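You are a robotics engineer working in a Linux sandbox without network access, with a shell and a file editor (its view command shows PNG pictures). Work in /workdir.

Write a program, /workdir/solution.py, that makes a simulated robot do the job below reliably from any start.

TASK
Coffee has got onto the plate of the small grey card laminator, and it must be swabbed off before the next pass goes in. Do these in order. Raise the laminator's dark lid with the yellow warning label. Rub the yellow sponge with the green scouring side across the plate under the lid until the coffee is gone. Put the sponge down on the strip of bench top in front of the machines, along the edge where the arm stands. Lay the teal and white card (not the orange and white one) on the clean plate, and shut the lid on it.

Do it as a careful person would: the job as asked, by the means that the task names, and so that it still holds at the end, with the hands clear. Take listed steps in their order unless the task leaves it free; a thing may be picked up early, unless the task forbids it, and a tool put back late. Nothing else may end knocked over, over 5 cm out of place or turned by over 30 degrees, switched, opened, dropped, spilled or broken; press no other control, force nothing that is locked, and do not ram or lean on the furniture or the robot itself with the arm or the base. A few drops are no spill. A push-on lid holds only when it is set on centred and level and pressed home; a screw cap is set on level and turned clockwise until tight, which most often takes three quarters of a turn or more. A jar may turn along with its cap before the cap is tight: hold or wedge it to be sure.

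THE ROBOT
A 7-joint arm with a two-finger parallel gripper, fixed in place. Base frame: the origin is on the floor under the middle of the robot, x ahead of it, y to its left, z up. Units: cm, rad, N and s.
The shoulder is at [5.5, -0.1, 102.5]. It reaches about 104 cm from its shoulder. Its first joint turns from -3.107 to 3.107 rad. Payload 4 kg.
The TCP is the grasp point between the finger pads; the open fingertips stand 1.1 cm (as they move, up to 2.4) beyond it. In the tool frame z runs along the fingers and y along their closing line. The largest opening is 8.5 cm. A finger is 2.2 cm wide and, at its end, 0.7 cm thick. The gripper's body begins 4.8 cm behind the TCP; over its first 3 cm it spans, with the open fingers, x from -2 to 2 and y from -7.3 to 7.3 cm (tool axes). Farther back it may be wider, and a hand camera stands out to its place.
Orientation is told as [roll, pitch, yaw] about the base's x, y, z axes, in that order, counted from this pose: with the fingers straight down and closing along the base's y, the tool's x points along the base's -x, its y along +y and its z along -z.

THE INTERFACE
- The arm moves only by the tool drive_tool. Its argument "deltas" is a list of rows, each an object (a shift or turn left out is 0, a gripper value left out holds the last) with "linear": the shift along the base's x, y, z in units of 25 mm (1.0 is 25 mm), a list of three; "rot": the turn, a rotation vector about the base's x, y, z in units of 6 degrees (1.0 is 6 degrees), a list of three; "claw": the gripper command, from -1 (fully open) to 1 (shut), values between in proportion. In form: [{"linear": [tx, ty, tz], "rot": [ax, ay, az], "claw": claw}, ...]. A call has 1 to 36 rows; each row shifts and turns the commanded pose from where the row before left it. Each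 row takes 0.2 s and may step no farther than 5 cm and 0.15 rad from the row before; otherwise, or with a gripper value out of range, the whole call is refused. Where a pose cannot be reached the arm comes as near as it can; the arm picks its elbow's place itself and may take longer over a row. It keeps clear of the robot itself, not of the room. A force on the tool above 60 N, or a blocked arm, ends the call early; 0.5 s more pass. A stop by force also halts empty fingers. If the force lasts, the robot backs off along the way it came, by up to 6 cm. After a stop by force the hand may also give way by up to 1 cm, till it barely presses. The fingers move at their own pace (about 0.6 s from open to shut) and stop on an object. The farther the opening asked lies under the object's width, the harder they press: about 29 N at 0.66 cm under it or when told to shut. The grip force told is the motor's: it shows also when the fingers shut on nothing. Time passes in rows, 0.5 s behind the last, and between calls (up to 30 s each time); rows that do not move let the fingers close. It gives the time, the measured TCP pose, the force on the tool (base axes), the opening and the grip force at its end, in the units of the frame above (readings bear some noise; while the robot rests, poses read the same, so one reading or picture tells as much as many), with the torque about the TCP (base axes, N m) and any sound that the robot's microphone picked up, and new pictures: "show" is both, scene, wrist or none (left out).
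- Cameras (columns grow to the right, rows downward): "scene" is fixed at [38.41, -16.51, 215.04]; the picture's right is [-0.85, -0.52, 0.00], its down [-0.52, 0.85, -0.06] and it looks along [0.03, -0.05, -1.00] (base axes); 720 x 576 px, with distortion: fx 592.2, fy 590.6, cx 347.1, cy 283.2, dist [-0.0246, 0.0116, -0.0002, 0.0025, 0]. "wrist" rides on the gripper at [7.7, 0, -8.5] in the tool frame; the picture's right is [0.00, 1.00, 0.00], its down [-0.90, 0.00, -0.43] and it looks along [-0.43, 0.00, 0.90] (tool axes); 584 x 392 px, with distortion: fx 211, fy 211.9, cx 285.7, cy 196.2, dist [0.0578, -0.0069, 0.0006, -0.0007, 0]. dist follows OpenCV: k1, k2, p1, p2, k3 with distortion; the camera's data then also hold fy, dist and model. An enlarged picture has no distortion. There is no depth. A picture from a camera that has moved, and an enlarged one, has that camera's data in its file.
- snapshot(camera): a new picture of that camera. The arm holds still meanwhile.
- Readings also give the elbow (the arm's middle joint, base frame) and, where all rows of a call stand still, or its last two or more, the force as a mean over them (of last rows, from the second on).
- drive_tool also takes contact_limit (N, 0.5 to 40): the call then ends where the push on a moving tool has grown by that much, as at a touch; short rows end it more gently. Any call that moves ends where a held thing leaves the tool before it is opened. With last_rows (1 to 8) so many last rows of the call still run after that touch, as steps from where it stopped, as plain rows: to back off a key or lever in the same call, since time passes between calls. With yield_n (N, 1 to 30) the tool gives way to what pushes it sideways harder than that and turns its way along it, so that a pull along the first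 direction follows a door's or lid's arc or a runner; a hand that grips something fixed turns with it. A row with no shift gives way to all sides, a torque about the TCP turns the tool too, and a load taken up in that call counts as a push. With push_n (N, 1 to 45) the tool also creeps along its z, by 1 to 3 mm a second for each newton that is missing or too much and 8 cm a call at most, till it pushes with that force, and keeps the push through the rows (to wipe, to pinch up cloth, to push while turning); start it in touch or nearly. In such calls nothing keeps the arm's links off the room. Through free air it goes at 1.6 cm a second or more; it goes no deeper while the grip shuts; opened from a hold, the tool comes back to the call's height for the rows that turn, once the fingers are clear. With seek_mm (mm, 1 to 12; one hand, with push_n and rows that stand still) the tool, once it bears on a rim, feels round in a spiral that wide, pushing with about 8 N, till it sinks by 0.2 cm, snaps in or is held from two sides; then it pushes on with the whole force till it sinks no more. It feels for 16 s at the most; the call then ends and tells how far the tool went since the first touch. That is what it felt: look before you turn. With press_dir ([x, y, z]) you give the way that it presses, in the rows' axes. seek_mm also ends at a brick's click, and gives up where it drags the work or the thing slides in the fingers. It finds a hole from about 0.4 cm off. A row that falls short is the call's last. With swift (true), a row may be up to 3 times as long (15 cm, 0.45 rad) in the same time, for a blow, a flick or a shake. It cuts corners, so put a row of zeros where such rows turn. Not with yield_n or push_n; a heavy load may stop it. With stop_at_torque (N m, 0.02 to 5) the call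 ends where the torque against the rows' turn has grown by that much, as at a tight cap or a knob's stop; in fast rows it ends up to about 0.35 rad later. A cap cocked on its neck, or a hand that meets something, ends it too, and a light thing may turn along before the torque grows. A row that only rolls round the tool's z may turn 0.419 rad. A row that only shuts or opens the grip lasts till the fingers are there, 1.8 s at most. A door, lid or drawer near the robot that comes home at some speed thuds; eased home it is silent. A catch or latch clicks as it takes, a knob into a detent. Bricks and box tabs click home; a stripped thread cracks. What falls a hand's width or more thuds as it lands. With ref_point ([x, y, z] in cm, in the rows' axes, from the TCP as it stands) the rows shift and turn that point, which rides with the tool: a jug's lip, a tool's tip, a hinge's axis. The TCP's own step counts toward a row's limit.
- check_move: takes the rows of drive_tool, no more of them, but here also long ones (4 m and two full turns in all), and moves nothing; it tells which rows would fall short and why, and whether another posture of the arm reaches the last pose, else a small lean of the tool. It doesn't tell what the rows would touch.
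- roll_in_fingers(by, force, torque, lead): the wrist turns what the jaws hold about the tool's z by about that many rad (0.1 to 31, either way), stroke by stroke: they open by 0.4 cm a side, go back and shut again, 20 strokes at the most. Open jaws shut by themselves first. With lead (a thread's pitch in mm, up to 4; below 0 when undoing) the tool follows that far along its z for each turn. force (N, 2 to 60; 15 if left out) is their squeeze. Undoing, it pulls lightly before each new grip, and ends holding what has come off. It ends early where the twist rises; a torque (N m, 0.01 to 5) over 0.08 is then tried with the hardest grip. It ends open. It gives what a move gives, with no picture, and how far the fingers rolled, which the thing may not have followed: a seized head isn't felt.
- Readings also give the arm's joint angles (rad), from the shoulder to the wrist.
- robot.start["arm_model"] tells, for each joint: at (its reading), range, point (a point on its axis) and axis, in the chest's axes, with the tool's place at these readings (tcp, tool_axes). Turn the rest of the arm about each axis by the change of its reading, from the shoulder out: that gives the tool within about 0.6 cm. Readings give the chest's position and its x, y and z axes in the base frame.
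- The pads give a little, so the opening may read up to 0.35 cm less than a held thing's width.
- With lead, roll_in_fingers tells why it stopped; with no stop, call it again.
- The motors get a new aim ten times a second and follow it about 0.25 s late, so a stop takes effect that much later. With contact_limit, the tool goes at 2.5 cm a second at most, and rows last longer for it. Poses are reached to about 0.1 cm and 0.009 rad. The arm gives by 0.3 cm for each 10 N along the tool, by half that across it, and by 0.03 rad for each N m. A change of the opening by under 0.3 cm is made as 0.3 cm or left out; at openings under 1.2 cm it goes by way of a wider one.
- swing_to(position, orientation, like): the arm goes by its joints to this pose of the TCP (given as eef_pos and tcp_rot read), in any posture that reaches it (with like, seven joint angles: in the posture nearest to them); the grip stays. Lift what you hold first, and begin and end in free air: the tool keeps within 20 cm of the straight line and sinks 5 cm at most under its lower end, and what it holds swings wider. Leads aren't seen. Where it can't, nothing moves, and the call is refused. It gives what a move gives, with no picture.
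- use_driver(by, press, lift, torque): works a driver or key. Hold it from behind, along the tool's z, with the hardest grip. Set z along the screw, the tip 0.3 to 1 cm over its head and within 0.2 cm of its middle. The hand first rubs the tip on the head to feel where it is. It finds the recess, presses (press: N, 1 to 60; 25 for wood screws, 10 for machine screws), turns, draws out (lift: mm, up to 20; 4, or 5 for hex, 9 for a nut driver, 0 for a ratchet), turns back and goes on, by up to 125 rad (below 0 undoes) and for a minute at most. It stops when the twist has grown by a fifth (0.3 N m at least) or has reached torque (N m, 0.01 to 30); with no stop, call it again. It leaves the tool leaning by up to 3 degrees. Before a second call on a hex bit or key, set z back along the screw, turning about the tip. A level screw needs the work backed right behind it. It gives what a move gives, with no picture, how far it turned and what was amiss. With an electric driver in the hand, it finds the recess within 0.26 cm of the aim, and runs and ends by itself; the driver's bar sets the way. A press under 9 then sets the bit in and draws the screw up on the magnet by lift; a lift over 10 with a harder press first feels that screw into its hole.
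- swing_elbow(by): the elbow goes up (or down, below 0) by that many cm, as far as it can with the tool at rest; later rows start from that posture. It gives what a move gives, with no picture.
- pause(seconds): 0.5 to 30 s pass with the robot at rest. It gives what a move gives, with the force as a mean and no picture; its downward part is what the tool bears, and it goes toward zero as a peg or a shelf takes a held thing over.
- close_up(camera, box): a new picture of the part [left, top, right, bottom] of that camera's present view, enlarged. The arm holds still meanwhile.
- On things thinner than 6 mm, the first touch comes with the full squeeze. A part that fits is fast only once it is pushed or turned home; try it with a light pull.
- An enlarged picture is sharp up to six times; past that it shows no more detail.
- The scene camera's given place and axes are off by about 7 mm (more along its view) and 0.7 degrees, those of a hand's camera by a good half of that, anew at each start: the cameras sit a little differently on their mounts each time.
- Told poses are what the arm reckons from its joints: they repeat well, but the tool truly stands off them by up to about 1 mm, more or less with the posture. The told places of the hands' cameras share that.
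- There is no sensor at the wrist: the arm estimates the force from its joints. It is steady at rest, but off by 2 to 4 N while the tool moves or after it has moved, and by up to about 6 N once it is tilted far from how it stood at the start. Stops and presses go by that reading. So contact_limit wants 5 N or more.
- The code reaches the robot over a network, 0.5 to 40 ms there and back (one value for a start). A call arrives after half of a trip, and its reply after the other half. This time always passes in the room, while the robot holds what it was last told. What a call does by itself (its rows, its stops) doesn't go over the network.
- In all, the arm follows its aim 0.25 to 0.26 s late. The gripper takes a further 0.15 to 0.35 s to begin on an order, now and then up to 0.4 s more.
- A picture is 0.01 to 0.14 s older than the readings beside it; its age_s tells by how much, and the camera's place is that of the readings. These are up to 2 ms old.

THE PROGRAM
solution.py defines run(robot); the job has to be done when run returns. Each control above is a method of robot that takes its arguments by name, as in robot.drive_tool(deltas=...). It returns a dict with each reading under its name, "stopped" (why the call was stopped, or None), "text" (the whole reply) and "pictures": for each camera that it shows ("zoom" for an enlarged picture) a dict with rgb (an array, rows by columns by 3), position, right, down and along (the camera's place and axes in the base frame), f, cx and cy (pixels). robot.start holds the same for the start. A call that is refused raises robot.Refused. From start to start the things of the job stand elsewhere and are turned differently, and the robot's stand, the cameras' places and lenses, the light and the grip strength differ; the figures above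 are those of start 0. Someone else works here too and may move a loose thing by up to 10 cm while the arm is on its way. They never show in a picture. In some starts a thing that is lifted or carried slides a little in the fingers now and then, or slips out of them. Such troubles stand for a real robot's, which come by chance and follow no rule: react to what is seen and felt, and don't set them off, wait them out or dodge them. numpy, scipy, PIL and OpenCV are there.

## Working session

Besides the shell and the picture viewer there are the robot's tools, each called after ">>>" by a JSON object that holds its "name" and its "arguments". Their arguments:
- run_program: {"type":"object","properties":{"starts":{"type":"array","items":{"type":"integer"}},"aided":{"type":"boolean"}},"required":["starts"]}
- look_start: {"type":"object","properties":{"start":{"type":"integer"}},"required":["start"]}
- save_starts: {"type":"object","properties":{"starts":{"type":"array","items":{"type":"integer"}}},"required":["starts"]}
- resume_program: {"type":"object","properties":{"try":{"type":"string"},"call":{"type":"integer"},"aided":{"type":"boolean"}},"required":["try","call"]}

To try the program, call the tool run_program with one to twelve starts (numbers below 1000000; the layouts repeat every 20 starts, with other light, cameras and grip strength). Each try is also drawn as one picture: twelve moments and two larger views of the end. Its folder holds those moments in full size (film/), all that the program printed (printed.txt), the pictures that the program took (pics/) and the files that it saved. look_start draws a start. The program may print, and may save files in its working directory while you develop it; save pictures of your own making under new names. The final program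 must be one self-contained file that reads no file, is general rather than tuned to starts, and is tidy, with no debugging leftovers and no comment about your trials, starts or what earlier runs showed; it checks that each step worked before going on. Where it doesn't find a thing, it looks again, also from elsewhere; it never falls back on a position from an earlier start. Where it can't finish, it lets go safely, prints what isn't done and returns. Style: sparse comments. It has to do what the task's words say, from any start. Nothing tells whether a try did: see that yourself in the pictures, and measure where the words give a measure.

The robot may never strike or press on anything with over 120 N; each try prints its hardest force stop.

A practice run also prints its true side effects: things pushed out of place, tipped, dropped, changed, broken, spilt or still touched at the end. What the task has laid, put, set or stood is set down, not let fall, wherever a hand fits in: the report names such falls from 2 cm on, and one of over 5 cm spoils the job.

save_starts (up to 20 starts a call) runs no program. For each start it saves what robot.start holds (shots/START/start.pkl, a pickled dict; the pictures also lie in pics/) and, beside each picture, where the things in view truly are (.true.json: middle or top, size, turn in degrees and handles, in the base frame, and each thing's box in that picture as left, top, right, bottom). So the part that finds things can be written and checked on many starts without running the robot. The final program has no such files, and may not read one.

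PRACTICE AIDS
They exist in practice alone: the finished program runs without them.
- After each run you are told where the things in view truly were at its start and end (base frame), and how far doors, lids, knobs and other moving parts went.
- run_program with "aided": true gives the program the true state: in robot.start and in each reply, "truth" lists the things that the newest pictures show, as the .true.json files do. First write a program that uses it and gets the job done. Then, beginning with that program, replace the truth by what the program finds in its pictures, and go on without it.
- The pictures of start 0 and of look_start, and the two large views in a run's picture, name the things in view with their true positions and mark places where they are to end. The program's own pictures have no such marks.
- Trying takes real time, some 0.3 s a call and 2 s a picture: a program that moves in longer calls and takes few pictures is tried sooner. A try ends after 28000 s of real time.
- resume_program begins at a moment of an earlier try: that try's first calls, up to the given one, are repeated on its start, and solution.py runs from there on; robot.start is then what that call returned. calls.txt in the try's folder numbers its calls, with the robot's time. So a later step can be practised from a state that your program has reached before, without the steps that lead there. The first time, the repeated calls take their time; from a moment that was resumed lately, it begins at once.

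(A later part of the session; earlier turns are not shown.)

View /workdir/pics/m0.png

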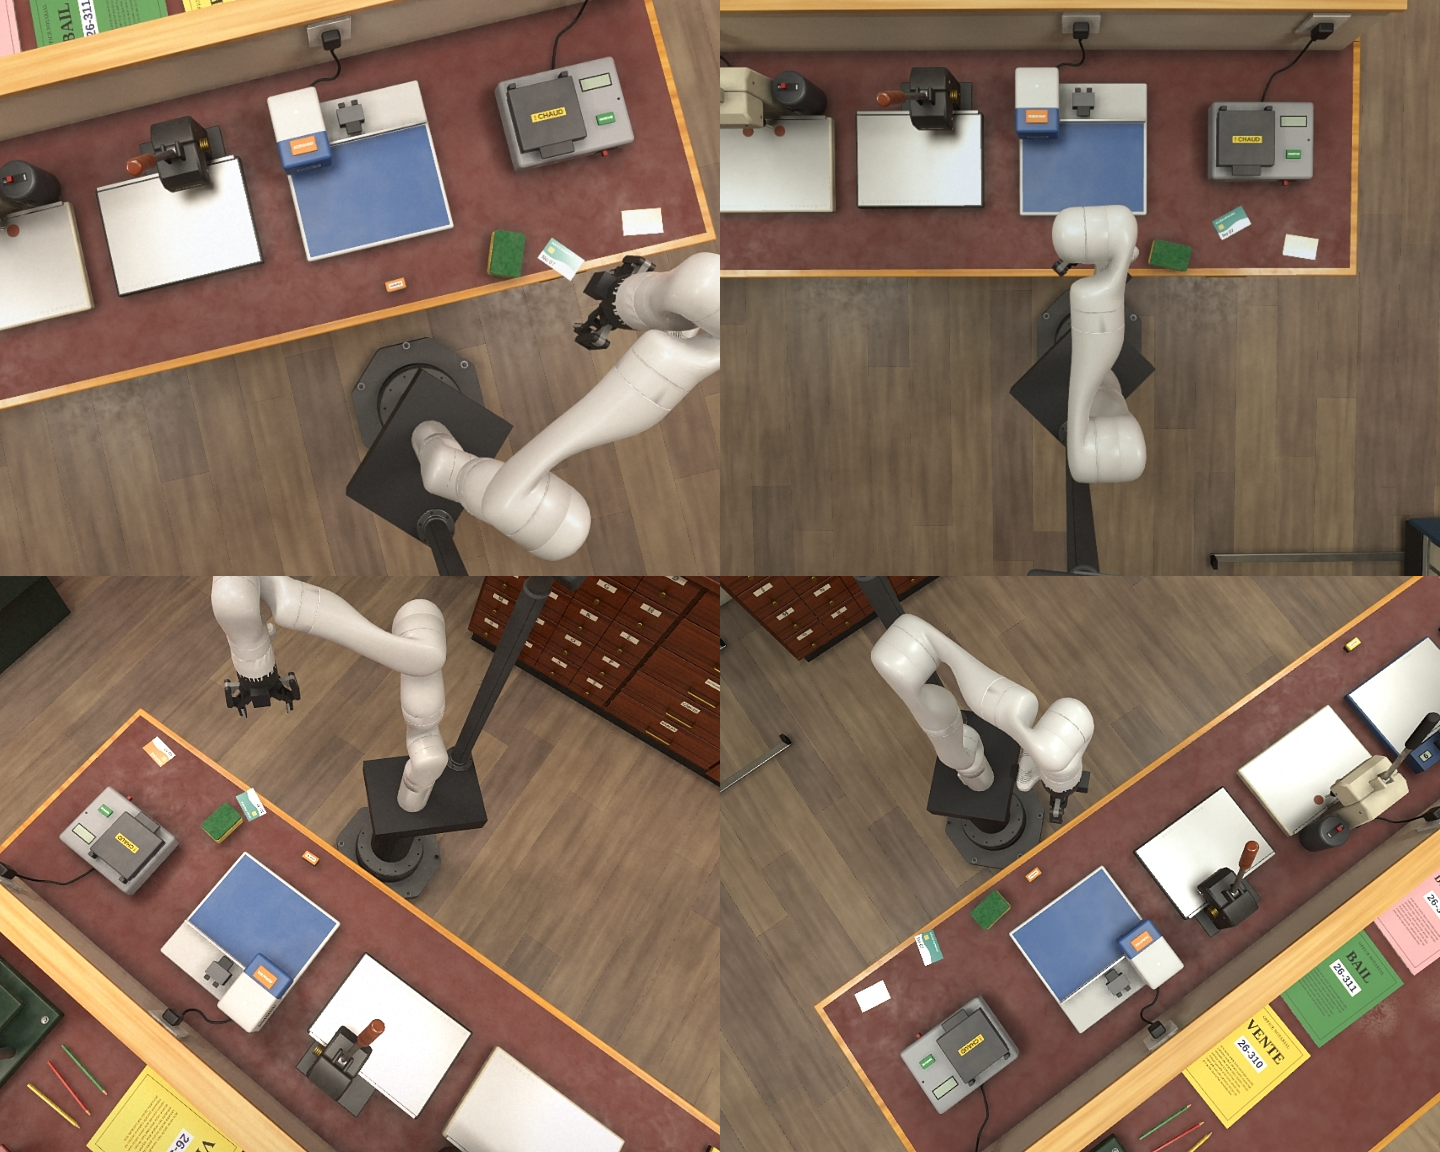

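```bash
cd /workdir; mkdir -p dev; cat > dev/common.py <<'E'
import pickle,json,numpy as np,cv2
def load(s):
    d=pickle.load(open(f'/workdir/shots/{s}/start.pkl','rb'))
    T={}
    for c in ('scene','wrist'):
        for t in json.load(open(f'/workdir/shots/{s}/pics/000_{c}.true.json'))['things']:
            T[t['name']]=t
    return d,T
def project(p,X):
    X=np.asarray(X,float)-np.asarray(p['position'])
    z=X@np.asarray(p['along']);x=X@np.asarray(p['right'])/z;y=X@np.asarray(p['down'])/z
    k=p.get('dist')
    if k is not None:
        r=x*x+y*y;g=1+k[0]*r+k[1]*r*r+k[4]*r**3
        x,y=x*g+2*k[2]*x*y+k[3]*(r+2*x*x),y*g+k[2]*(r+2*y*y)+2*k[3]*x*y
    return np.stack([p['f']*x+p['cx'],p.get('fy',p['f'])*y+p['cy']],-1)
def ortho(p,o,u,v,z,ur,vr,res):
    a=np.arange(ur[0],ur[1],res);b=np.arange(vr[1],vr[0],-res)
    A,B=np.meshgrid(a,b)
    X=np.stack([o[0]+A*u[0]+B*v[0],o[1]+A*u[1]+B*v[1],A*0+z],-1)
    m=project(p,X).astype(np.float32)
    return cv2.remap(p['rgb'],m[...,0],m[...,1],cv2.INTER_CUBIC)
def loadpic(path):
    p=json.load(open(path[:-4]+'.json'));p['rgb']=cv2.imread(path)[...,::-1].copy()
    for k in('position','right','down','along'):p[k]=np.array(p[k])
    return p
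E
cat > dev/o.py <<'E'
from common import *
ims=[]
for s in range(20):
    d,T=load(s)
    pl=T['laminator plate'];a=np.radians(pl['yaw']);u=np.array([np.cos(a),np.sin(a)]);v=np.array([-u[1],u[0]]);o=np.array(pl['top'][:2])
    im=ortho(d['pictures']['scene'],o,u,v,88,(-45,35),(-40,20),0.2)
    cv2.putText(im,str(s),(5,20),0,0.7,(255,255,0),2);ims.append(im)
    L=lambda q:np.round([(np.array(q[:2])-o)@u,(np.array(q[:2])-o)@v],1)
    print(s,'base',L([5.5,0]),'strip',L(T['binding bench front']['top']),'sp',L(T['sponge']['centre']),'card',L(T['archive pass']['centre']),(T['archive pass']['yaw']-pl['yaw'])%360,'piv',L(T['card laminator hot lid']['pivot']),L(T['card laminator hot lid']['handles'][0]))
cv2.imwrite('/workdir/pics/o.png',np.vstack([np.hstack(ims[i:i+4]) for i in range(0,20,4)])[...,::-1])
E
cd dev; python3 o.py
```

```text
0 base [-36.8 -64.1] strip [-93.  -25.5] sp [-13.6 -25.7] card [ -2.  -29.3] 311.0 piv [0.1 7. ] [-0.  -7.6]
1 base [-36.9 -59.1] strip [-93.  -25.5] sp [-17.1 -27.7] card [ -0.9 -19.3] 29.0 piv [-0.1  7. ] [-0.1 -7.6]
2 base [-46.9 -64.1] strip [-93.  -25.5] sp [-12.9 -19.8] card [-14.9 -28.9] 336.0 piv [0.  6.9] [-0.  -7.6]
3 base [-41.9 -64.1] strip [-93.  -25.5] sp [-22.8 -25.5] card [ -2.9 -27.2] 76.0 piv [0.  7.1] [-0.  -7.5]
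4 base [-41.9 -64.1] strip [-93.  -25.5] sp [-19.9 -24.8] card [ -2.5 -18. ] 262.0 piv [0.  7.1] [-0.  -7.5]
5 base [-36.8 -64.1] strip [-93.  -25.5] sp [-18.  -24.7] card [  4.7 -28.4] 314.0 piv [0.1 7. ] [-0.  -7.6]
6 base [-43.  -62.5] strip [-93.  -25.5] sp [-11.3 -18.8] card [  4.6 -24.6] 25.0 piv [0. 7.] [-0.  -7.6]
7 base [-41.9 -64.1] strip [-93.  -25.5] sp [-13.3 -20.5] card [ -4.2 -24.5] 329.0 piv [-0.1  7. ] [-0.  -7.6]
8 base [-43.  -62.5] strip [-93.  -25.5] sp [ -7.5 -22.1] card [  8.4 -22.2] 251.0 piv [0. 7.] [-0.  -7.6]
9 base [-41.9 -69.2] strip [-93.  -25.5] sp [-18.3 -25.2] card [-10.5 -21.1] 144.0 piv [0.  6.9] [-0.  -7.6]
10 base [-36.8 -64.1] strip [-93.  -25.5] sp [-24.2 -26.4] card [ -9.8 -21.4] 218.0 piv [0.1 7. ] [-0.  -7.6]
11 base [-41.9 -69.1] strip [-93.1 -25.5] sp [-19.  -23.1] card [  8.8 -27.2] 85.0 piv [-0.1  7. ] [-0.1 -7.6]
12 base [-43.  -57.5] strip [-93.  -25.5] sp [-29.2 -29.4] card [ -0.3 -30.2] 353.0 piv [0. 7.] [-0.  -7.6]
13 base [-36.8 -64.1] strip [-93.  -25.5] sp [-17.6 -26.5] card [  5.4 -23.2] 57.0 piv [0.1 7. ] [-0.  -7.6]
14 base [-38.  -57.5] strip [-93.  -25.5] sp [ -7.7 -22.6] card [  6.6 -23.2] 13.0 piv [0. 7.] [-0.  -7.6]
15 base [-36.9 -64.1] strip [-93.1 -25.5] sp [-28.1 -26.6] card [ -3.4 -19.7] 109.0 piv [0.  7.1] [-0.1 -7.6]
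16 base [-41.9 -69.2] strip [-93.  -25.5] sp [-27.4 -24. ] card [ -3.2 -21.8] 259.0 piv [0.  6.9] [-0.  -7.6]
17 base [-36.9 -59.1] strip [-93.  -25.5] sp [-18.3 -28.2] card [  0.6 -21.4] 149.0 piv [-0.1  7. ] [-0.1 -7.6]
18 base [-46.9 -64.1] strip [-93.  -25.5] sp [ -8.7 -18.3] card [-22.7 -27.1] 89.0 piv [0.  6.9] [-0.  -7.6]
19 base [-41.9 -59.1] strip [-93.  -25.5] sp [-18.2 -26.3] card [ -7.6 -29. ] 84.0 piv [0.1 7. ] [-0.  -7.6]
```

View /workdir/pics/o.png

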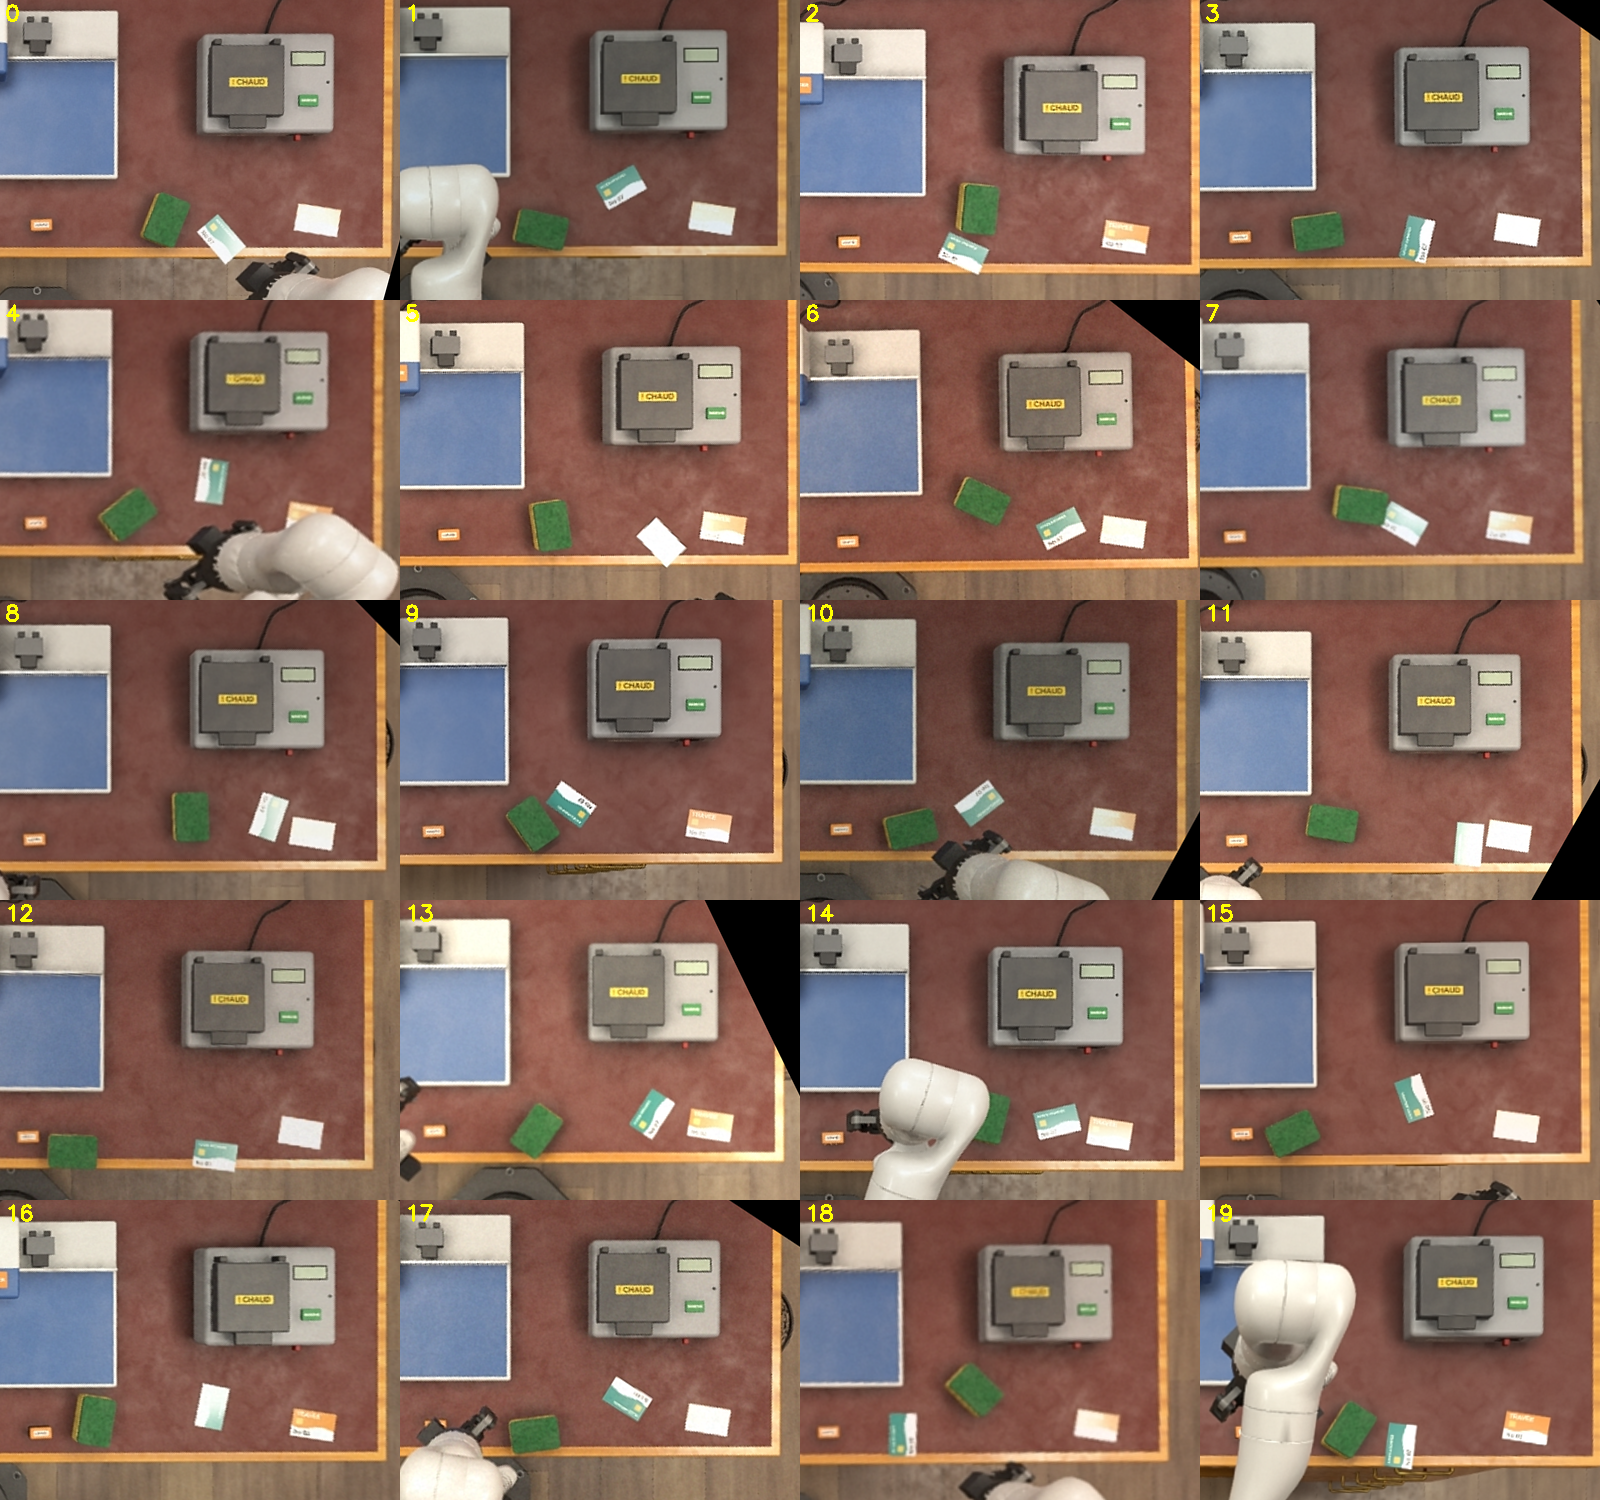

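```bash
cd /workdir; cat > dev/base.py <<'E'
import numpy as np, cv2, pickle
from scipy.spatial.transform import Rotation as Rot
DOWN=np.diag([-1.,1.,-1.])
class A:
    def __init__(s,robot):
        s.r=robot; s.last=robot.start; s.claw=None
        T={t['name']:t for t in s.things(robot.start)}
        if 'laminator plate' in T: s.frame(T['laminator plate']['top'],T['laminator plate']['yaw'])
    def things(s,r):
        t=r.get('truth') or []
        return t['things'] if isinstance(t,dict) else t
    def frame(s,o,yaw):
        s.o=np.array([o[0],o[1],0.]); s.F=Rot.from_euler('z',yaw,degrees=True).as_matrix()
    def pose(s):
        return s.F.T@(np.array(s.last['eef_pos'])-s.o), s.F.T@Rot.from_euler('xyz',s.last['tcp_rot']).as_matrix()@DOWN
    def rows(s,way,step=4.5,turn=0.14,claw=None):
        p,R=s.pose(); rows=[]
        for q,Q in way:
            q=np.array(q,float); Q=R if Q is None else Q
            d=s.F@(q-p); w=s.F@Rot.from_matrix(Q@R.T).as_rotvec()
            n=int(max(1,np.ceil(np.linalg.norm(d)/step),np.ceil(np.linalg.norm(w)/turn)))
            for i in range(n):
                row={'linear':list(d/n/2.5),'rot':list(w/n/np.radians(6))}
                if claw is not None: row['claw']=claw
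                rows.append(row)
            p,R=q,Q
        return rows
    def path(s,way,step=4.5,turn=0.14,claw=None,**k):
        rows=s.rows(way,step,turn,claw)
        for i in range(0,len(rows),36):
            s.last=s.r.drive_tool(deltas=rows[i:i+36],**k)
            if s.last['stopped']: break
        s.log('go',way[-1][0])
    def go(s,p,R=None,**k): s.path([(p,R)],**k)
    def grip(s,c):
        s.last=s.r.drive_tool(deltas=[{'claw':c}]); s.log('grip',[c])
    def swing(s,p,R,like=None):
        k={} if like is None else {'like':list(like)}
        s.last=s.r.swing_to(position=list(s.F@np.array(p)+s.o),orientation=list(Rot.from_matrix(s.F@R@DOWN).as_euler('xyz')),**k); s.log('swing',p)
    def log(s,n,t=()):
        l=s.last
        print(n,np.round(t,2),'->',np.round(s.pose()[0],2),'F',np.round(s.F.T@l['contact_force'],1),'w',l['width'],l['grip_force'],'q',np.round(l['joint angles'],2),l['stopped'] or '',l.get('sound',''))
def ori(head=0,lean=0,roll=0):
    # lean: fingers tip from straight down toward heading; head: heading left of +v; roll about tool z; camera trails at roll 0
    B=np.array([[0,-1,0],[-1,0,0],[0,0,-1.]])
    return Rot.from_euler('z',head,degrees=True).as_matrix()@Rot.from_euler('x',lean,degrees=True).as_matrix()@B@Rot.from_euler('z',roll,degrees=True).as_matrix()
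def project(p,X):
    X=np.asarray(X,float)-np.asarray(p['position'])
    z=X@np.asarray(p['along']);x=X@np.asarray(p['right'])/z;y=X@np.asarray(p['down'])/z
    k=p.get('dist')
    if k is not None:
        r=x*x+y*y;g=1+k[0]*r+k[1]*r*r+k[4]*r**3
        x,y=x*g+2*k[2]*x*y+k[3]*(r+2*x*x),y*g+k[2]*(r+2*y*y)+2*k[3]*x*y
    return np.stack([p['f']*x+p['cx'],p.get('fy',p['f'])*y+p['cy']],-1)
def zoom(a,cam,c,rad):
    p=a.r.snapshot(camera=cam)['pictures'][cam]
    X=a.F@np.array(c)+a.o; m=project(p,X); h=rad*p['f']/((X-p['position'])@p['along'])
    H,W=p['rgb'].shape[:2]
    r=a.r.close_up(camera=cam,box=[int(max(0,m[0]-h)),int(max(0,m[1]-h)),int(min(W,m[0]+h)),int(min(H,m[1]+h))])
    return r
E
cat dev/base.py - > solution.py <<'E'
def run(robot):
    print(robot.start['truth'])
    a=A(robot)
    a.go([0,-14,115],ori())
    r=zoom(a,'wrist',[2,0,94],15); print(r['text']); print({k:(v if k!='rgb' else v.shape) for k,v in r['pictures']['zoom'].items()})
    a.go([0,6,108],ori())
    zoom(a,'wrist',[2,0,94],15)
    a.go([0,-17,97],ori(0,25))
    zoom(a,'wrist',[0,-6,94],10)
    print(a.last['text'])
    a.go([-3,-20,110],ori(0,0))
    a.go([14,-8,104],ori(90,0))
    a.go([14,-8,99],ori(90,25))
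    zoom(a,'wrist',[3,-3,94],11)
    a.go([0,-20,112],ori(0,0))
    a.go([0,-42,100],ori(0,0))
    a.go([0,-42,90],ori(0,25))
    zoom(a,'wrist',[0,-32,86],14)
    a.go([0,-42,110],ori(0,0))
    zoom(a,'scene',[2,0,94],18)
    for c in (-0.5,0,0.5,0.8,1):
        a.grip(c)
    robot.snapshot(camera='wrist')
    print(robot.check_move(deltas=[{'linear':[0,-30,0]}]))
E
```

```text
(no output)
```

>>> {"name": "run_program", "arguments": {"starts": [6], "aided": true}}

```text
start 6: the program ran to its end; ended at 22 s after 29 calls; force stops 0; side effects: none; picture: runs/002_start6/film.png
truly, at the start (base frame, cm): card laminator hot lid middle [68.1, -43.0, 94.9], turned to -0.0 degrees (shut 0.0, open 95.0); sponge middle [49.2, -31.7, 89.6]; binding bench front top [42.5, 50.0, 88.0], turned -90.0 degrees; archive pass middle [43.4, -47.6, 88.0], turned -65.0 degrees; laminator plate top [68.0, -43.0, 93.5], turned -90.0 degrees; staple cartridge middle [41.5, -5.0, 88.9], turned -88.0 degrees
truly, at the end (base frame, cm): card laminator hot lid middle [68.1, -43.0, 94.9], turned to -0.0 degrees (shut 0.0, open 95.0); sponge middle [49.2, -31.7, 89.6]; binding bench front top [42.5, 50.0, 88.0], turned -90.0 degrees; archive pass middle [43.4, -47.6, 88.0], turned -65.0 degrees; laminator plate top [68.0, -43.0, 93.5], turned -90.0 degrees; shelf card middle [42.5, -60.0, 88.0], turned -99.0 degrees; card laminator power switch middle [58.4, -54.4, 91.0], slid to 0.0 (shut 0.0, open 1.2); card laminator start key middle [65.0, -55.2, 93.8], slid to -0.0 (shut 0.0, open 0.2)
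truly, parts that move: card laminator hot lid turns from 0 (shut) to 95 (open) degrees: -0 at the start, -0 to -0 on the way, -0 at the end; card laminator power switch slides from 0 (shut) to 12 (open) mm: 0 at the start, 0 to 0 on the way, 0 at the end; card laminator start key slides from 0 (shut) to 2 (open) mm: -0 at the start, -0 to -0 on the way, -0 at the end; cover drawer slides from 0 (shut) to 343 (open) mm: 0 at the start, 0 to 0 on the way, 0 at the end; pencil drawer slides from 0 (shut) to 343 (open) mm: 0 at the start, 0 to 0 on the way, 0 at the end
0.01  1.25 -2.01]  
go [  0 -42  90] -> [ 5.000e-02 -4.198e+01  8.999e+01] F [ 1.7 -0.7 -0.3] w 8.52 0.0 q [-1.58  0.52 -0.24  1.8  -0.44  0.8  -1.47]  
go [  0 -42 110] -> [-3.0000e-02 -4.2020e+01  1.1006e+02] F [ 1.8  0.5 -0.6] w 8.52 0.2 q [-1.18  0.39 -0.06  1.2   0.02  1.55 -2.03]  
grip [-0.5] -> [-4.0000e-02 -4.2020e+01  1.0997e+02] F [1.  0.5 0.1] w 6.4 0.1 q [-1.18  0.39 -0.06  1.2   0.02  1.55 -2.03]  
grip [0] -> [-4.0000e-02 -4.2030e+01  1.0998e+02] F [ 1.2  0.4 -0.2] w 4.2 0.0 q [-1.18  0.39 -0.06  1.2   0.02  1.55 -2.03]  
grip [0.5] -> [-4.0000e-02 -4.2030e+01  1.0998e+02] F [1.3 0.1 0. ] w 2.12 0.0 q [-1.18  0.39 -0.06  1.2   0.02  1.55 -2.03]  
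grip [0.8] -> [-4.0000e-02 -4.2030e+01  1.0998e+02] F [1.1 0.3 0.1] w 0.84 0.1 q [-1.18  0.39 -0.06  1.2   0.02  1.55 -2.03]  
grip [1] -> [-4.0000e-02 -4.2030e+01  1.0998e+02] F [1.  0.2 0. ] w 0.0 28.2 q [-1.18  0.39 -0.06  1.2   0.02  1.55 -2.03]  
{'stopped': None, 'text': 'would fall short: row 1 (row 1: joint 6 at its end (1 is at the shoulder); short by 58.7 cm and 0.0 rad; no clear posture reaches the last pose from here)', 'would fall short': 'row 1 (row 1: joint 6 at its end (1 is at the shoulder); short by 58.7 cm and 0.0 rad; no clear posture reaches the last pose from here)', 'truth': [{'name': 'card laminator hot lid', 'centre': [68.1, -43.0, 94.9], 'handles': [[60.4, -43.0, 95.5]], 'moves': 'turns', 'axis': [0.0, 1.0, 0.0], 'pivot': [75.0, -43.0, 95.9], 'now': -0.0, 'shut_open': [0.0, 95.0]}, {'name': 'sponge', 'centre': [49.2, -31.7, 89.6], 'corners': [[53.9, -29.0, 88.3], [48.5, -26.4, 88.3], [44.5, -34.4, 89.7], [49.9, -37.0, 88.3]], 'top_z': 91.2}, {'name': 'binding bench front', 'top': [42.5, 50.0, 88.0], 'size': [240.0, 13.0], 'yaw': -90.0}, {'name': 'archive pass', 'centre': [43.4, -47.6, 88.0], 'size': [8.6, 5.4, 0.1], 'yaw': -65.0, 'tilt': 0, 'foot_top_z': [88.0, 88.1]}, {'name': 'laminator plate', 'top': [68.0, -43.0, 93.5], 'size': [10.4, 9.0], 'yaw': -90.0}, {'name': 'shelf card', 'centre': [42.5, -60.0, 88.0], 'size': [8.6, 5.4, 0.1], 'yaw': -99.0, 'tilt': 0, 'foot_top_z': [88.0, 88.1]}, {'name': 'card laminator power switch', 'centre': [58.4, -54.4, 91.0], 'handles': [[58.3, -54.4, 91.0]], 'moves': 'slides', 'axis': [0.0, -1.0, 0.0], 'now': 0.0, 'shut_open': [0.0, 1.2]}, {'name': 'card laminator start key', 'centre': [65.0, -55.2, 93.8], 'handles': [[65.0, -55.2, 94.0]], 'moves': 'slides', 'axis': [0.0, 0.0, -1.0], 'now': -0.0, 'shut_open': [0.0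, 0.2]}], 'pictures': {}}
```

```bash
cd /workdir/runs/002_start6; ls . pics film; cut -c1-400 printed.txt | tail -n +2; head -5 calls.txt
```

```text
.:
calls.txt
film
film.png
pics
printed.txt
solution.py

film:
00_0s.png
01_0s.png
02_6s.png
03_6s.png
04_13s.png
05_13s.png
06_16s.png
07_16s.png
08_22s.png
09_22s.png
10_22s.png
11_22s.png

pics:
000_scene.json
000_scene.png
000_wrist.json
000_wrist.png
002_wrist.json
002_wrist.png
003_zoom.json
003_zoom.png
005_wrist.json
005_wrist.png
006_zoom.json
006_zoom.png
009_wrist.json
009_wrist.png
010_zoom.json
010_zoom.png
014_wrist.json
014_wrist.png
015_zoom.json
015_zoom.png
020_wrist.json
020_wrist.png
021_zoom.json
021_zoom.png
023_scene.json
023_scene.png
024_zoom.json
024_zoom.png
031_wrist.json
031_wrist.png
go [  0 -14 115] -> [ -2.64 -19.82 116.29] F [ 0.5 -0.5  0.3] w 8.52 0.0 q [-0.74  0.79  0.16  0.28 -0.13  2.05 -2.35]  
2.52 times; it has an f, cx and cy of its own
{'position': array([ 40.24, -40.27, 124.53]), 'right': array([ 0.0021,  0.9998, -0.0208]), 'down': array([0.8934, 0.0075, 0.4493]), 'along': array([ 0.4493, -0.0196, -0.8932]), 'f': 532.5, 'cx': 346.5, 'cy': 53.1, 'age_s': 0.013, 'rgb': (391, 584, 3)}
go [  0   6 108] -> [ -2.58 -19.02 115.86] F [0.9 1.  0.1] w 8.52 0.0 q [-0.76  0.83 -0.01  0.22  0.01  2.07 -2.39]  
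go [  0 -17  97] -> [-5.000e-02 -1.708e+01  9.702e+01] F [ 2.4 -0.2 -0.5] w 8.52 0.0 q [-1.05  0.63 -0.2   1.34 -0.29  0.93 -2.1 ]  
time: 6.4
eef_pos: [50.92, -42.95, 97.02]
tcp_rot: [0.002, -0.442, -0.003]
contact_force: [-0.2, -2.4, -0.5]
torque: [0.39, -0.28, 0.26]
width: 8.52
grip_force: 0.0
joint angles: [-1.049, 0.627, -0.197, 1.337, -0.286, 0.927, -2.096]
elbow: [17.79, -21.62, 136.61]
joints allow a turn about the tool's z of: [1.222, -6.109]
chest position: [0.0, -0.0, 102.5]
chest axes: [[1.0, 0.0, 0.0], [0.0, 1.0, 0.0], [0.0, 0.0, 1.0]]
go [ -3 -20 110] -> [ -2.94 -19.92 110.05] F [1.1 0.6 1.6] w 8.52 0.0 q [-0.76  0.7   0.    0.66 -0.    1.77 -2.38]  
go [ 14  -8 104] -> [  1.63 -16.77 108.45] F [0.9 0.2 1. ] w 8.52 0.1 q [-0.78  1.02 -0.03  0.06  0.03  2.06 -1.94]  
go [14 -8 99] -> [  1.63 -16.76 108.37] F [1.2 0.2 0.5] w 8.52 0.0 q [-0.78  1.02 -0.03  0.07  0.03  2.06 -1.94]  
go [  0 -20 112] -> [-5.0000e-02 -1.9970e+01  1.1199e+02] F [ 0.5  1.1 -0.5] w 8.52 0.1 q [-0.8   0.82 -0.    0.36  0.01  1.96 -2.34]  
go [  0 -42 100] -> [ 1.0000e-02 -4.2000e+01  1.0005e+02] F [ 0.8  1.  -1. ] w 8.52 0.0 q [-1.17  0.43 -0.04  1.46  0.01  1.25 -2.01]  
go [  0 -42  90] -> [ 5.000e-02 -4.198e+01  8.999e+01] F [ 1.7 -0.7 -0.3] w 8.52 0.0 q [-1.58  0.52 -0.24  1.8  -0.44  0.8  -1.47]  
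go [  0 -42 110] -> [-3.0000e-02 -4.2020e+01  1.1006e+02] F [ 1.8  0.5 -0.6] w 8.52 0.2 q [-1.18  0.39 -0.06  1.2   0.02  1.55 -2.03]  
grip [-0.5] -> [-4.0000e-02 -4.2020e+01  1.0997e+02] F [1.  0.5 0.1] w 6.4 0.1 q [-1.18  0.39 -0.06  1.2   0.02  1.55 -2.03]  
grip [0] -> [-4.0000e-02 -4.2030e+01  1.0998e+02] F [ 1.2  0.4 -0.2] w 4.2 0.0 q [-1.18  0.39 -0.06  1.2   0.02  1.55 -2.03]  
grip [0.5] -> [-4.0000e-02 -4.2030e+01  1.0998e+02] F [1.3 0.1 0. ] w 2.12 0.0 q [-1.18  0.39 -0.06  1.2   0.02  1.55 -2.03]  
grip [0.8] -> [-4.0000e-02 -4.2030e+01  1.0998e+02] F [1.1 0.3 0.1] w 0.84 0.1 q [-1.18  0.39 -0.06  1.2   0.02  1.55 -2.03]  
grip [1] -> [-4.0000e-02 -4.2030e+01  1.0998e+02] F [1.  0.2 0. ] w 0.0 28.2 q [-1.18  0.39 -0.06  1.2   0.02  1.55 -2.03]  
{'stopped': None, 'text': 'would fall short: row 1 (row 1: joint 6 at its end (1 is at the shoulder); short by 58.7 cm and 0.0 rad; no clear posture reaches the last pose from here)', 'would fall short': 'row 1 (row 1: joint 6 at its end (1 is at the shoulder); short by 58.7 cm and 0.0 rad; no clear posture reaches the last pose from here)', 'truth': [{'name': 'card laminator hot lid', 'centre': [
1 3.1 s drive_tool
2 3.1 s snapshot
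3 3.1 s close_up
4 4.3 s drive_tool
5 4.3 s snapshot
```

```bash
cd /workdir; cat > dev/mont.py <<'E'
import sys,cv2,numpy as np
out,cols,h=sys.argv[1],int(sys.argv[2]),int(sys.argv[3])
ims=[]
for f in sys.argv[4:]:
    im=cv2.imread(f); im=cv2.resize(im,(int(im.shape[1]*h/im.shape[0]),h),interpolation=cv2.INTER_AREA if h<im.shape[0] else cv2.INTER_CUBIC)
    parts=f.split('/'); lab=(parts[-3].split('_')[-1]+' ' if len(parts)>2 else '')+parts[-1][:-4]
    cv2.putText(im,lab,(4,14),0,0.45,(0,255,255),1); ims.append(im)
rows=[np.hstack(ims[i:i+cols]) for i in range(0,len(ims),cols)]
W=max(r.shape[1] for r in rows)
cv2.imwrite('/workdir/pics/'+out+'.png',np.vstack([np.pad(r,((0,0),(0,W-r.shape[1]),(0,0))) for r in rows]))
E
cd runs/002_start6/pics; python3 /workdir/dev/mont.py a 2 480 003_zoom.png 010_zoom.png 020_wrist.png 024_zoom.png 031_wrist.png ../film/02_6s.png
```

```text
(no output)
```

View /workdir/pics/a.png

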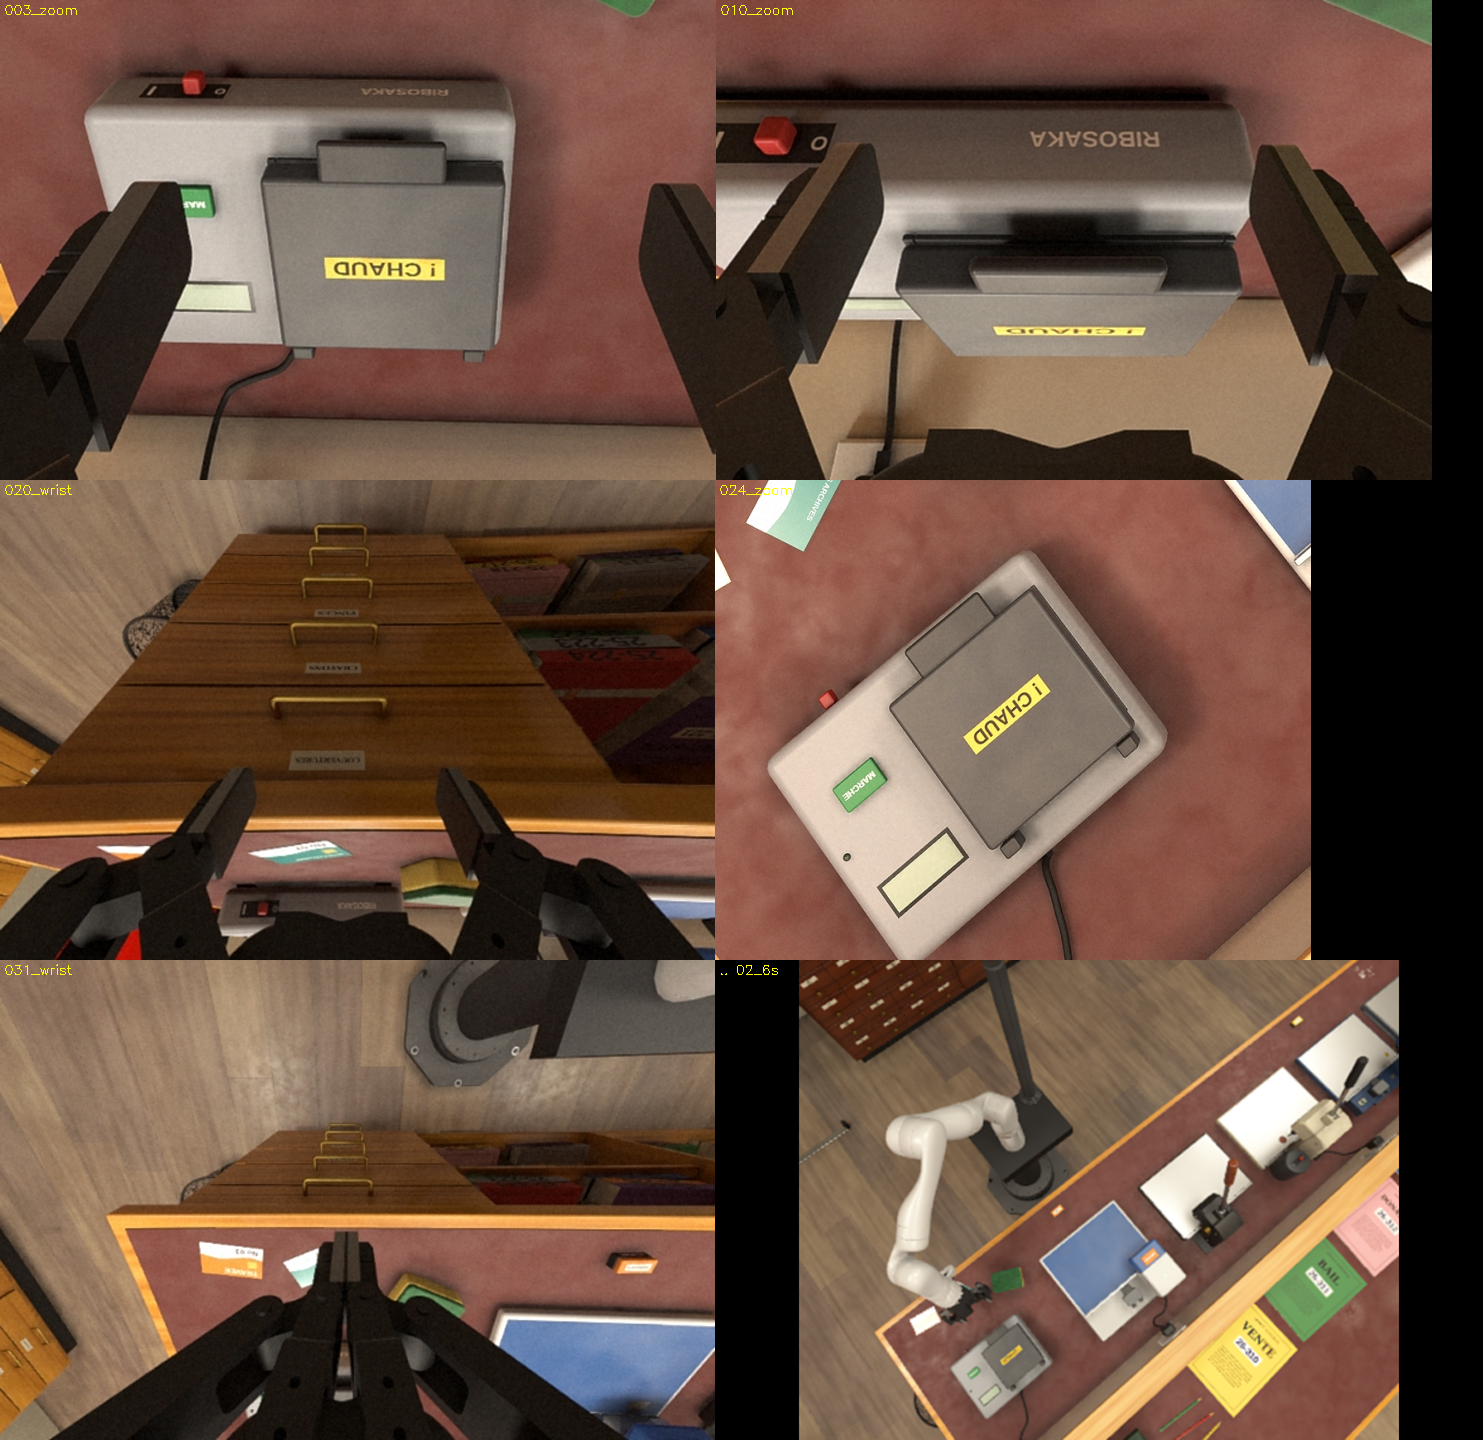

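View /workdir/runs/002_start6/film.png

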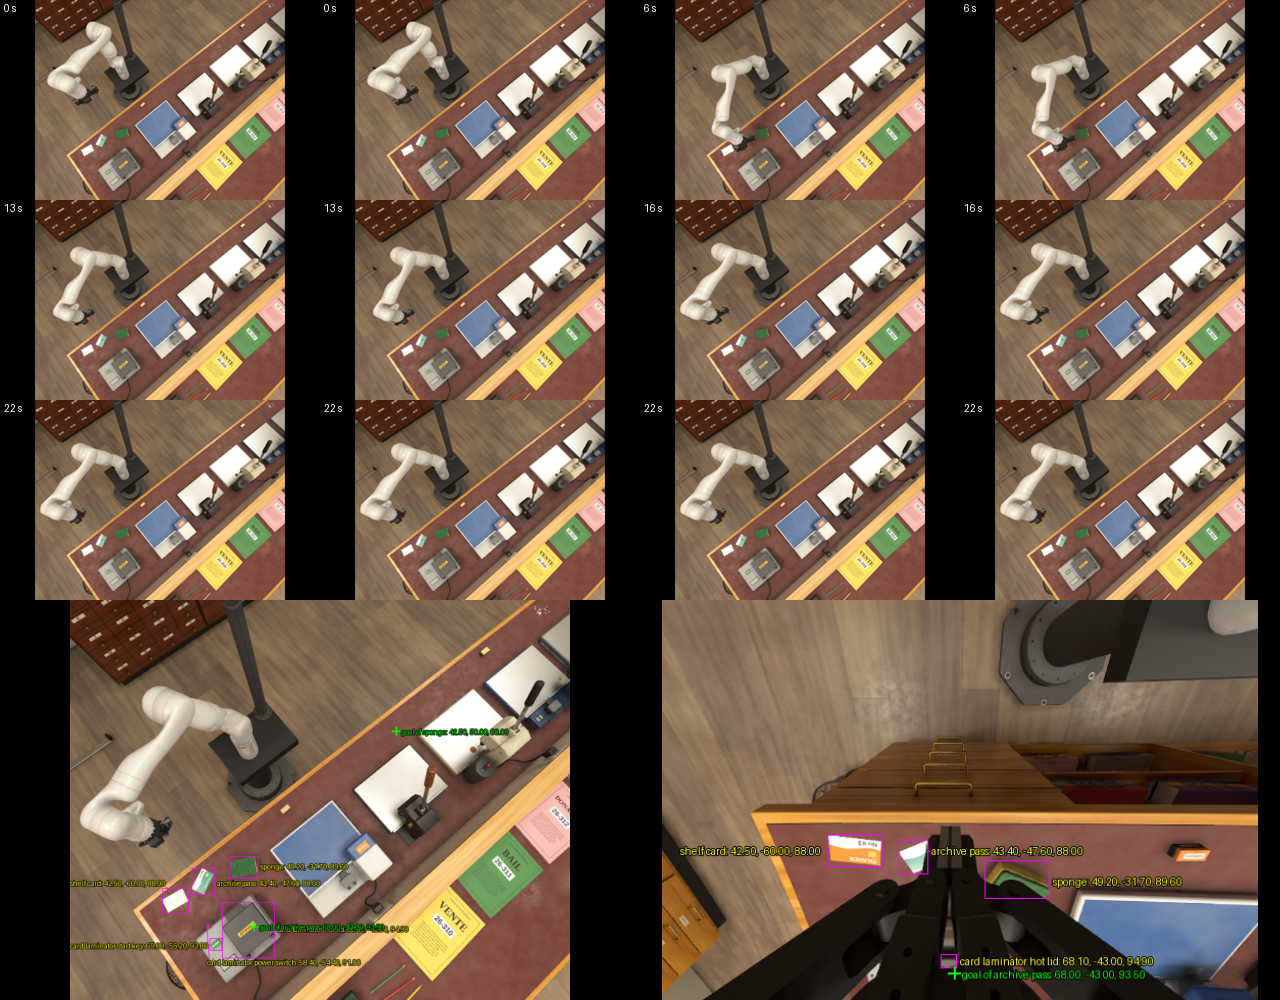

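```bash
cd /workdir/dev; cat > m1.py <<'E'
from common import *
R='/workdir/runs/002_start6/pics/'
o=np.array([68,-43.]);u=np.array([0,-1.]);v=np.array([1.,0])
def grid(im,ur,vr,res):
    im=im.copy()
    for a in range(int(ur[0]),int(ur[1])+1):
        for b in range(int(vr[0]),int(vr[1])+1):
            x,y=int(round((a-ur[0])/res)),int(round((vr[1]-b)/res))
            cv2.circle(im,(x,y),2 if a%5==0 and b%5==0 else 0,(0,255,255) if a or b else (255,0,0),-1)
    return im
if __name__=='__main__':
    ims=[]
    for f in('003_zoom.png','024_zoom.png'):
        p=loadpic(R+f)
        ims.append(np.hstack([grid(ortho(p,o,u,v,z,(-10,18),(-12,10),0.04),(-10,18),(-12,10),0.04) for z in(96,93)]))
    cv2.imwrite('/workdir/pics/a.png',np.vstack(ims)[...,::-1])
E
python3 m1.py
```

```text
(no output)
```

View /workdir/pics/a.png

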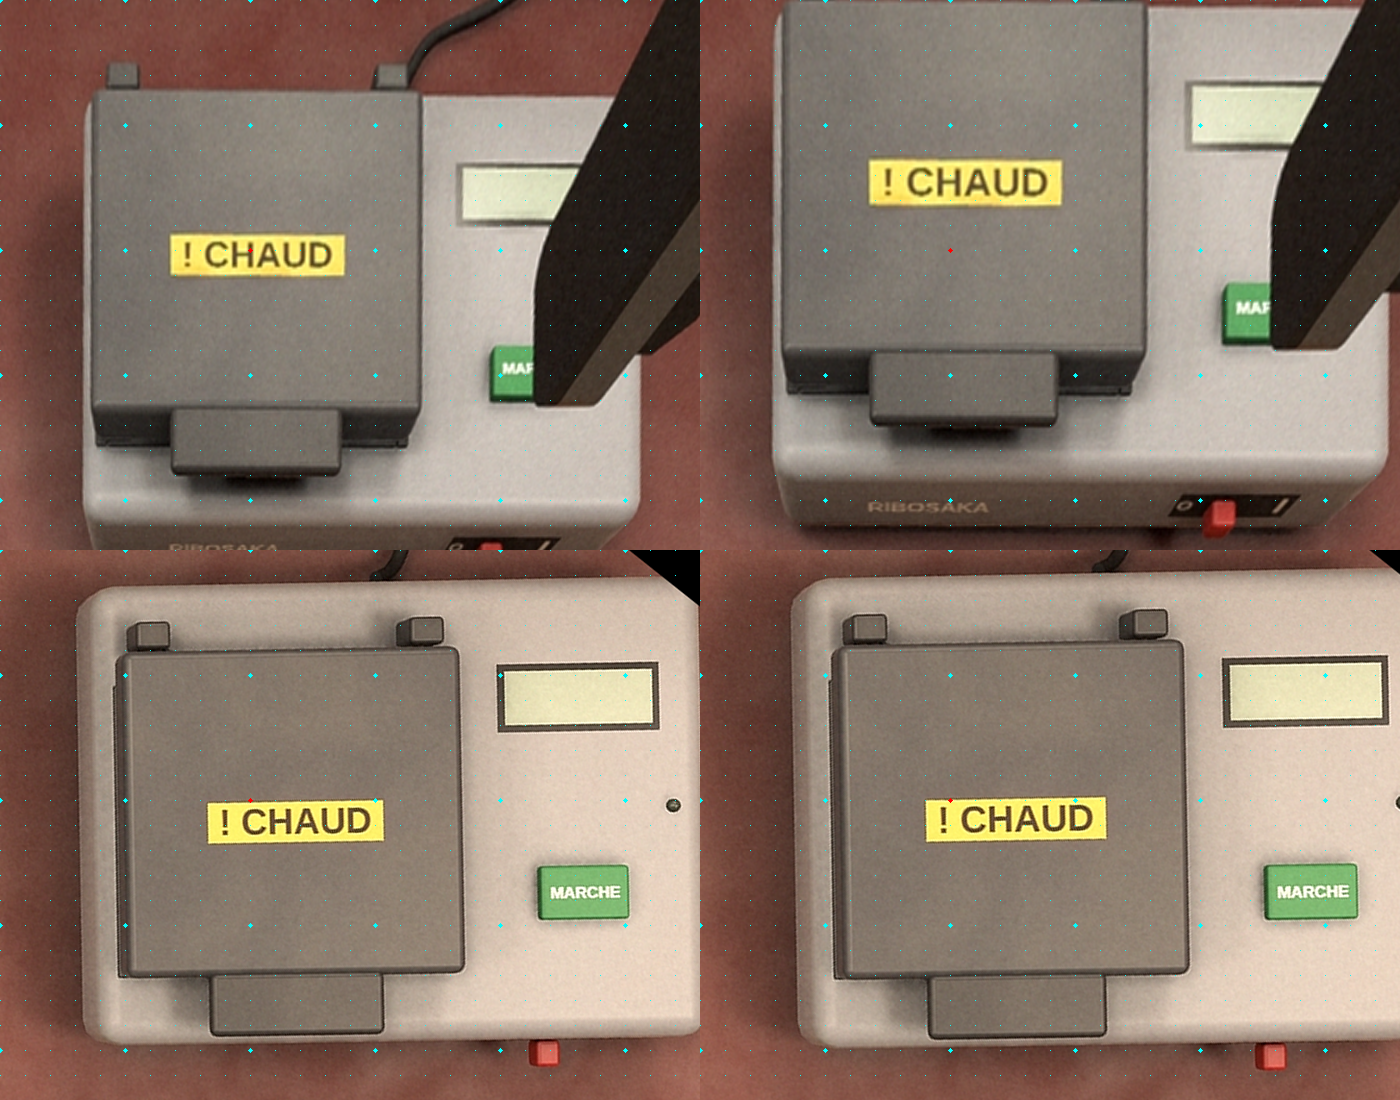

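```bash
cd /workdir; sed -i 's/^DOWN=/np.set_printoptions(suppress=True,precision=2)\nDOWN=/' dev/base.py; cat >> dev/base.py <<'E'
def tip(w): return 2.4-5.7*(1-np.sqrt(1-((w/2-.55)/5.7)**2))
def claw(w): return float(np.clip(1-w/4.25,-1,1))
def truth(a,name):
    r=a.r.snapshot(camera='scene')
    for t in a.things(r):
        if name in t['name']:
            t=dict(t); t['L']=a.F.T@(np.array(t['centre'])-a.o); return t
def lidpose(th,e,r=15.2,back=0):
    t=np.radians(th); out=np.array([0,-np.cos(t),np.sin(t)]); up=np.array([0,np.sin(t),np.cos(t)])
    P=np.array([0,7,95.9])+r*out-0.4*up
    R=ori(0,90-e,180)
    return P-R[:,2]*(tip(6.8)-1.0+back),R
E
cat dev/base.py - > solution.py <<'E'
def run(robot):
    a=A(robot)
    p=np.array([0,-25,112.]); b=a.F@p+a.o
    a.swing(p,ori(0,45,180),[np.arctan2(b[1],b[0]-5.5),.4,0,1.3,0,1.0,0])
    zoom(a,'wrist',[2,0,94],17)
    a.go(*lidpose(0,12,back=5))
    robot.snapshot(camera='wrist')
    a.go(*lidpose(0,12),contact_limit=10)
    a.grip(claw(6.5))
    robot.snapshot(camera='wrist')
    for th in (3,6,10,20,30,40,50,60,70,80,90,94):
        a.go(*lidpose(th,12+th*26/95),step=1)
        print(th,a.last['torque'],[t['now'] for t in a.things(a.last) if 'hot lid' in t['name']])
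    print(a.last['text'])
    robot.snapshot(camera='wrist')
    a.grip(-1)
    a.go(*lidpose(94,38,back=6))
    print(truth(a,'hot lid'))
    a.go([0,-12,103],ori(0,40,180))
    zoom(a,'wrist',[0,0,94],10)
    zoom(a,'scene',[0,0,94],12)
E
```

```text
(no output)
```

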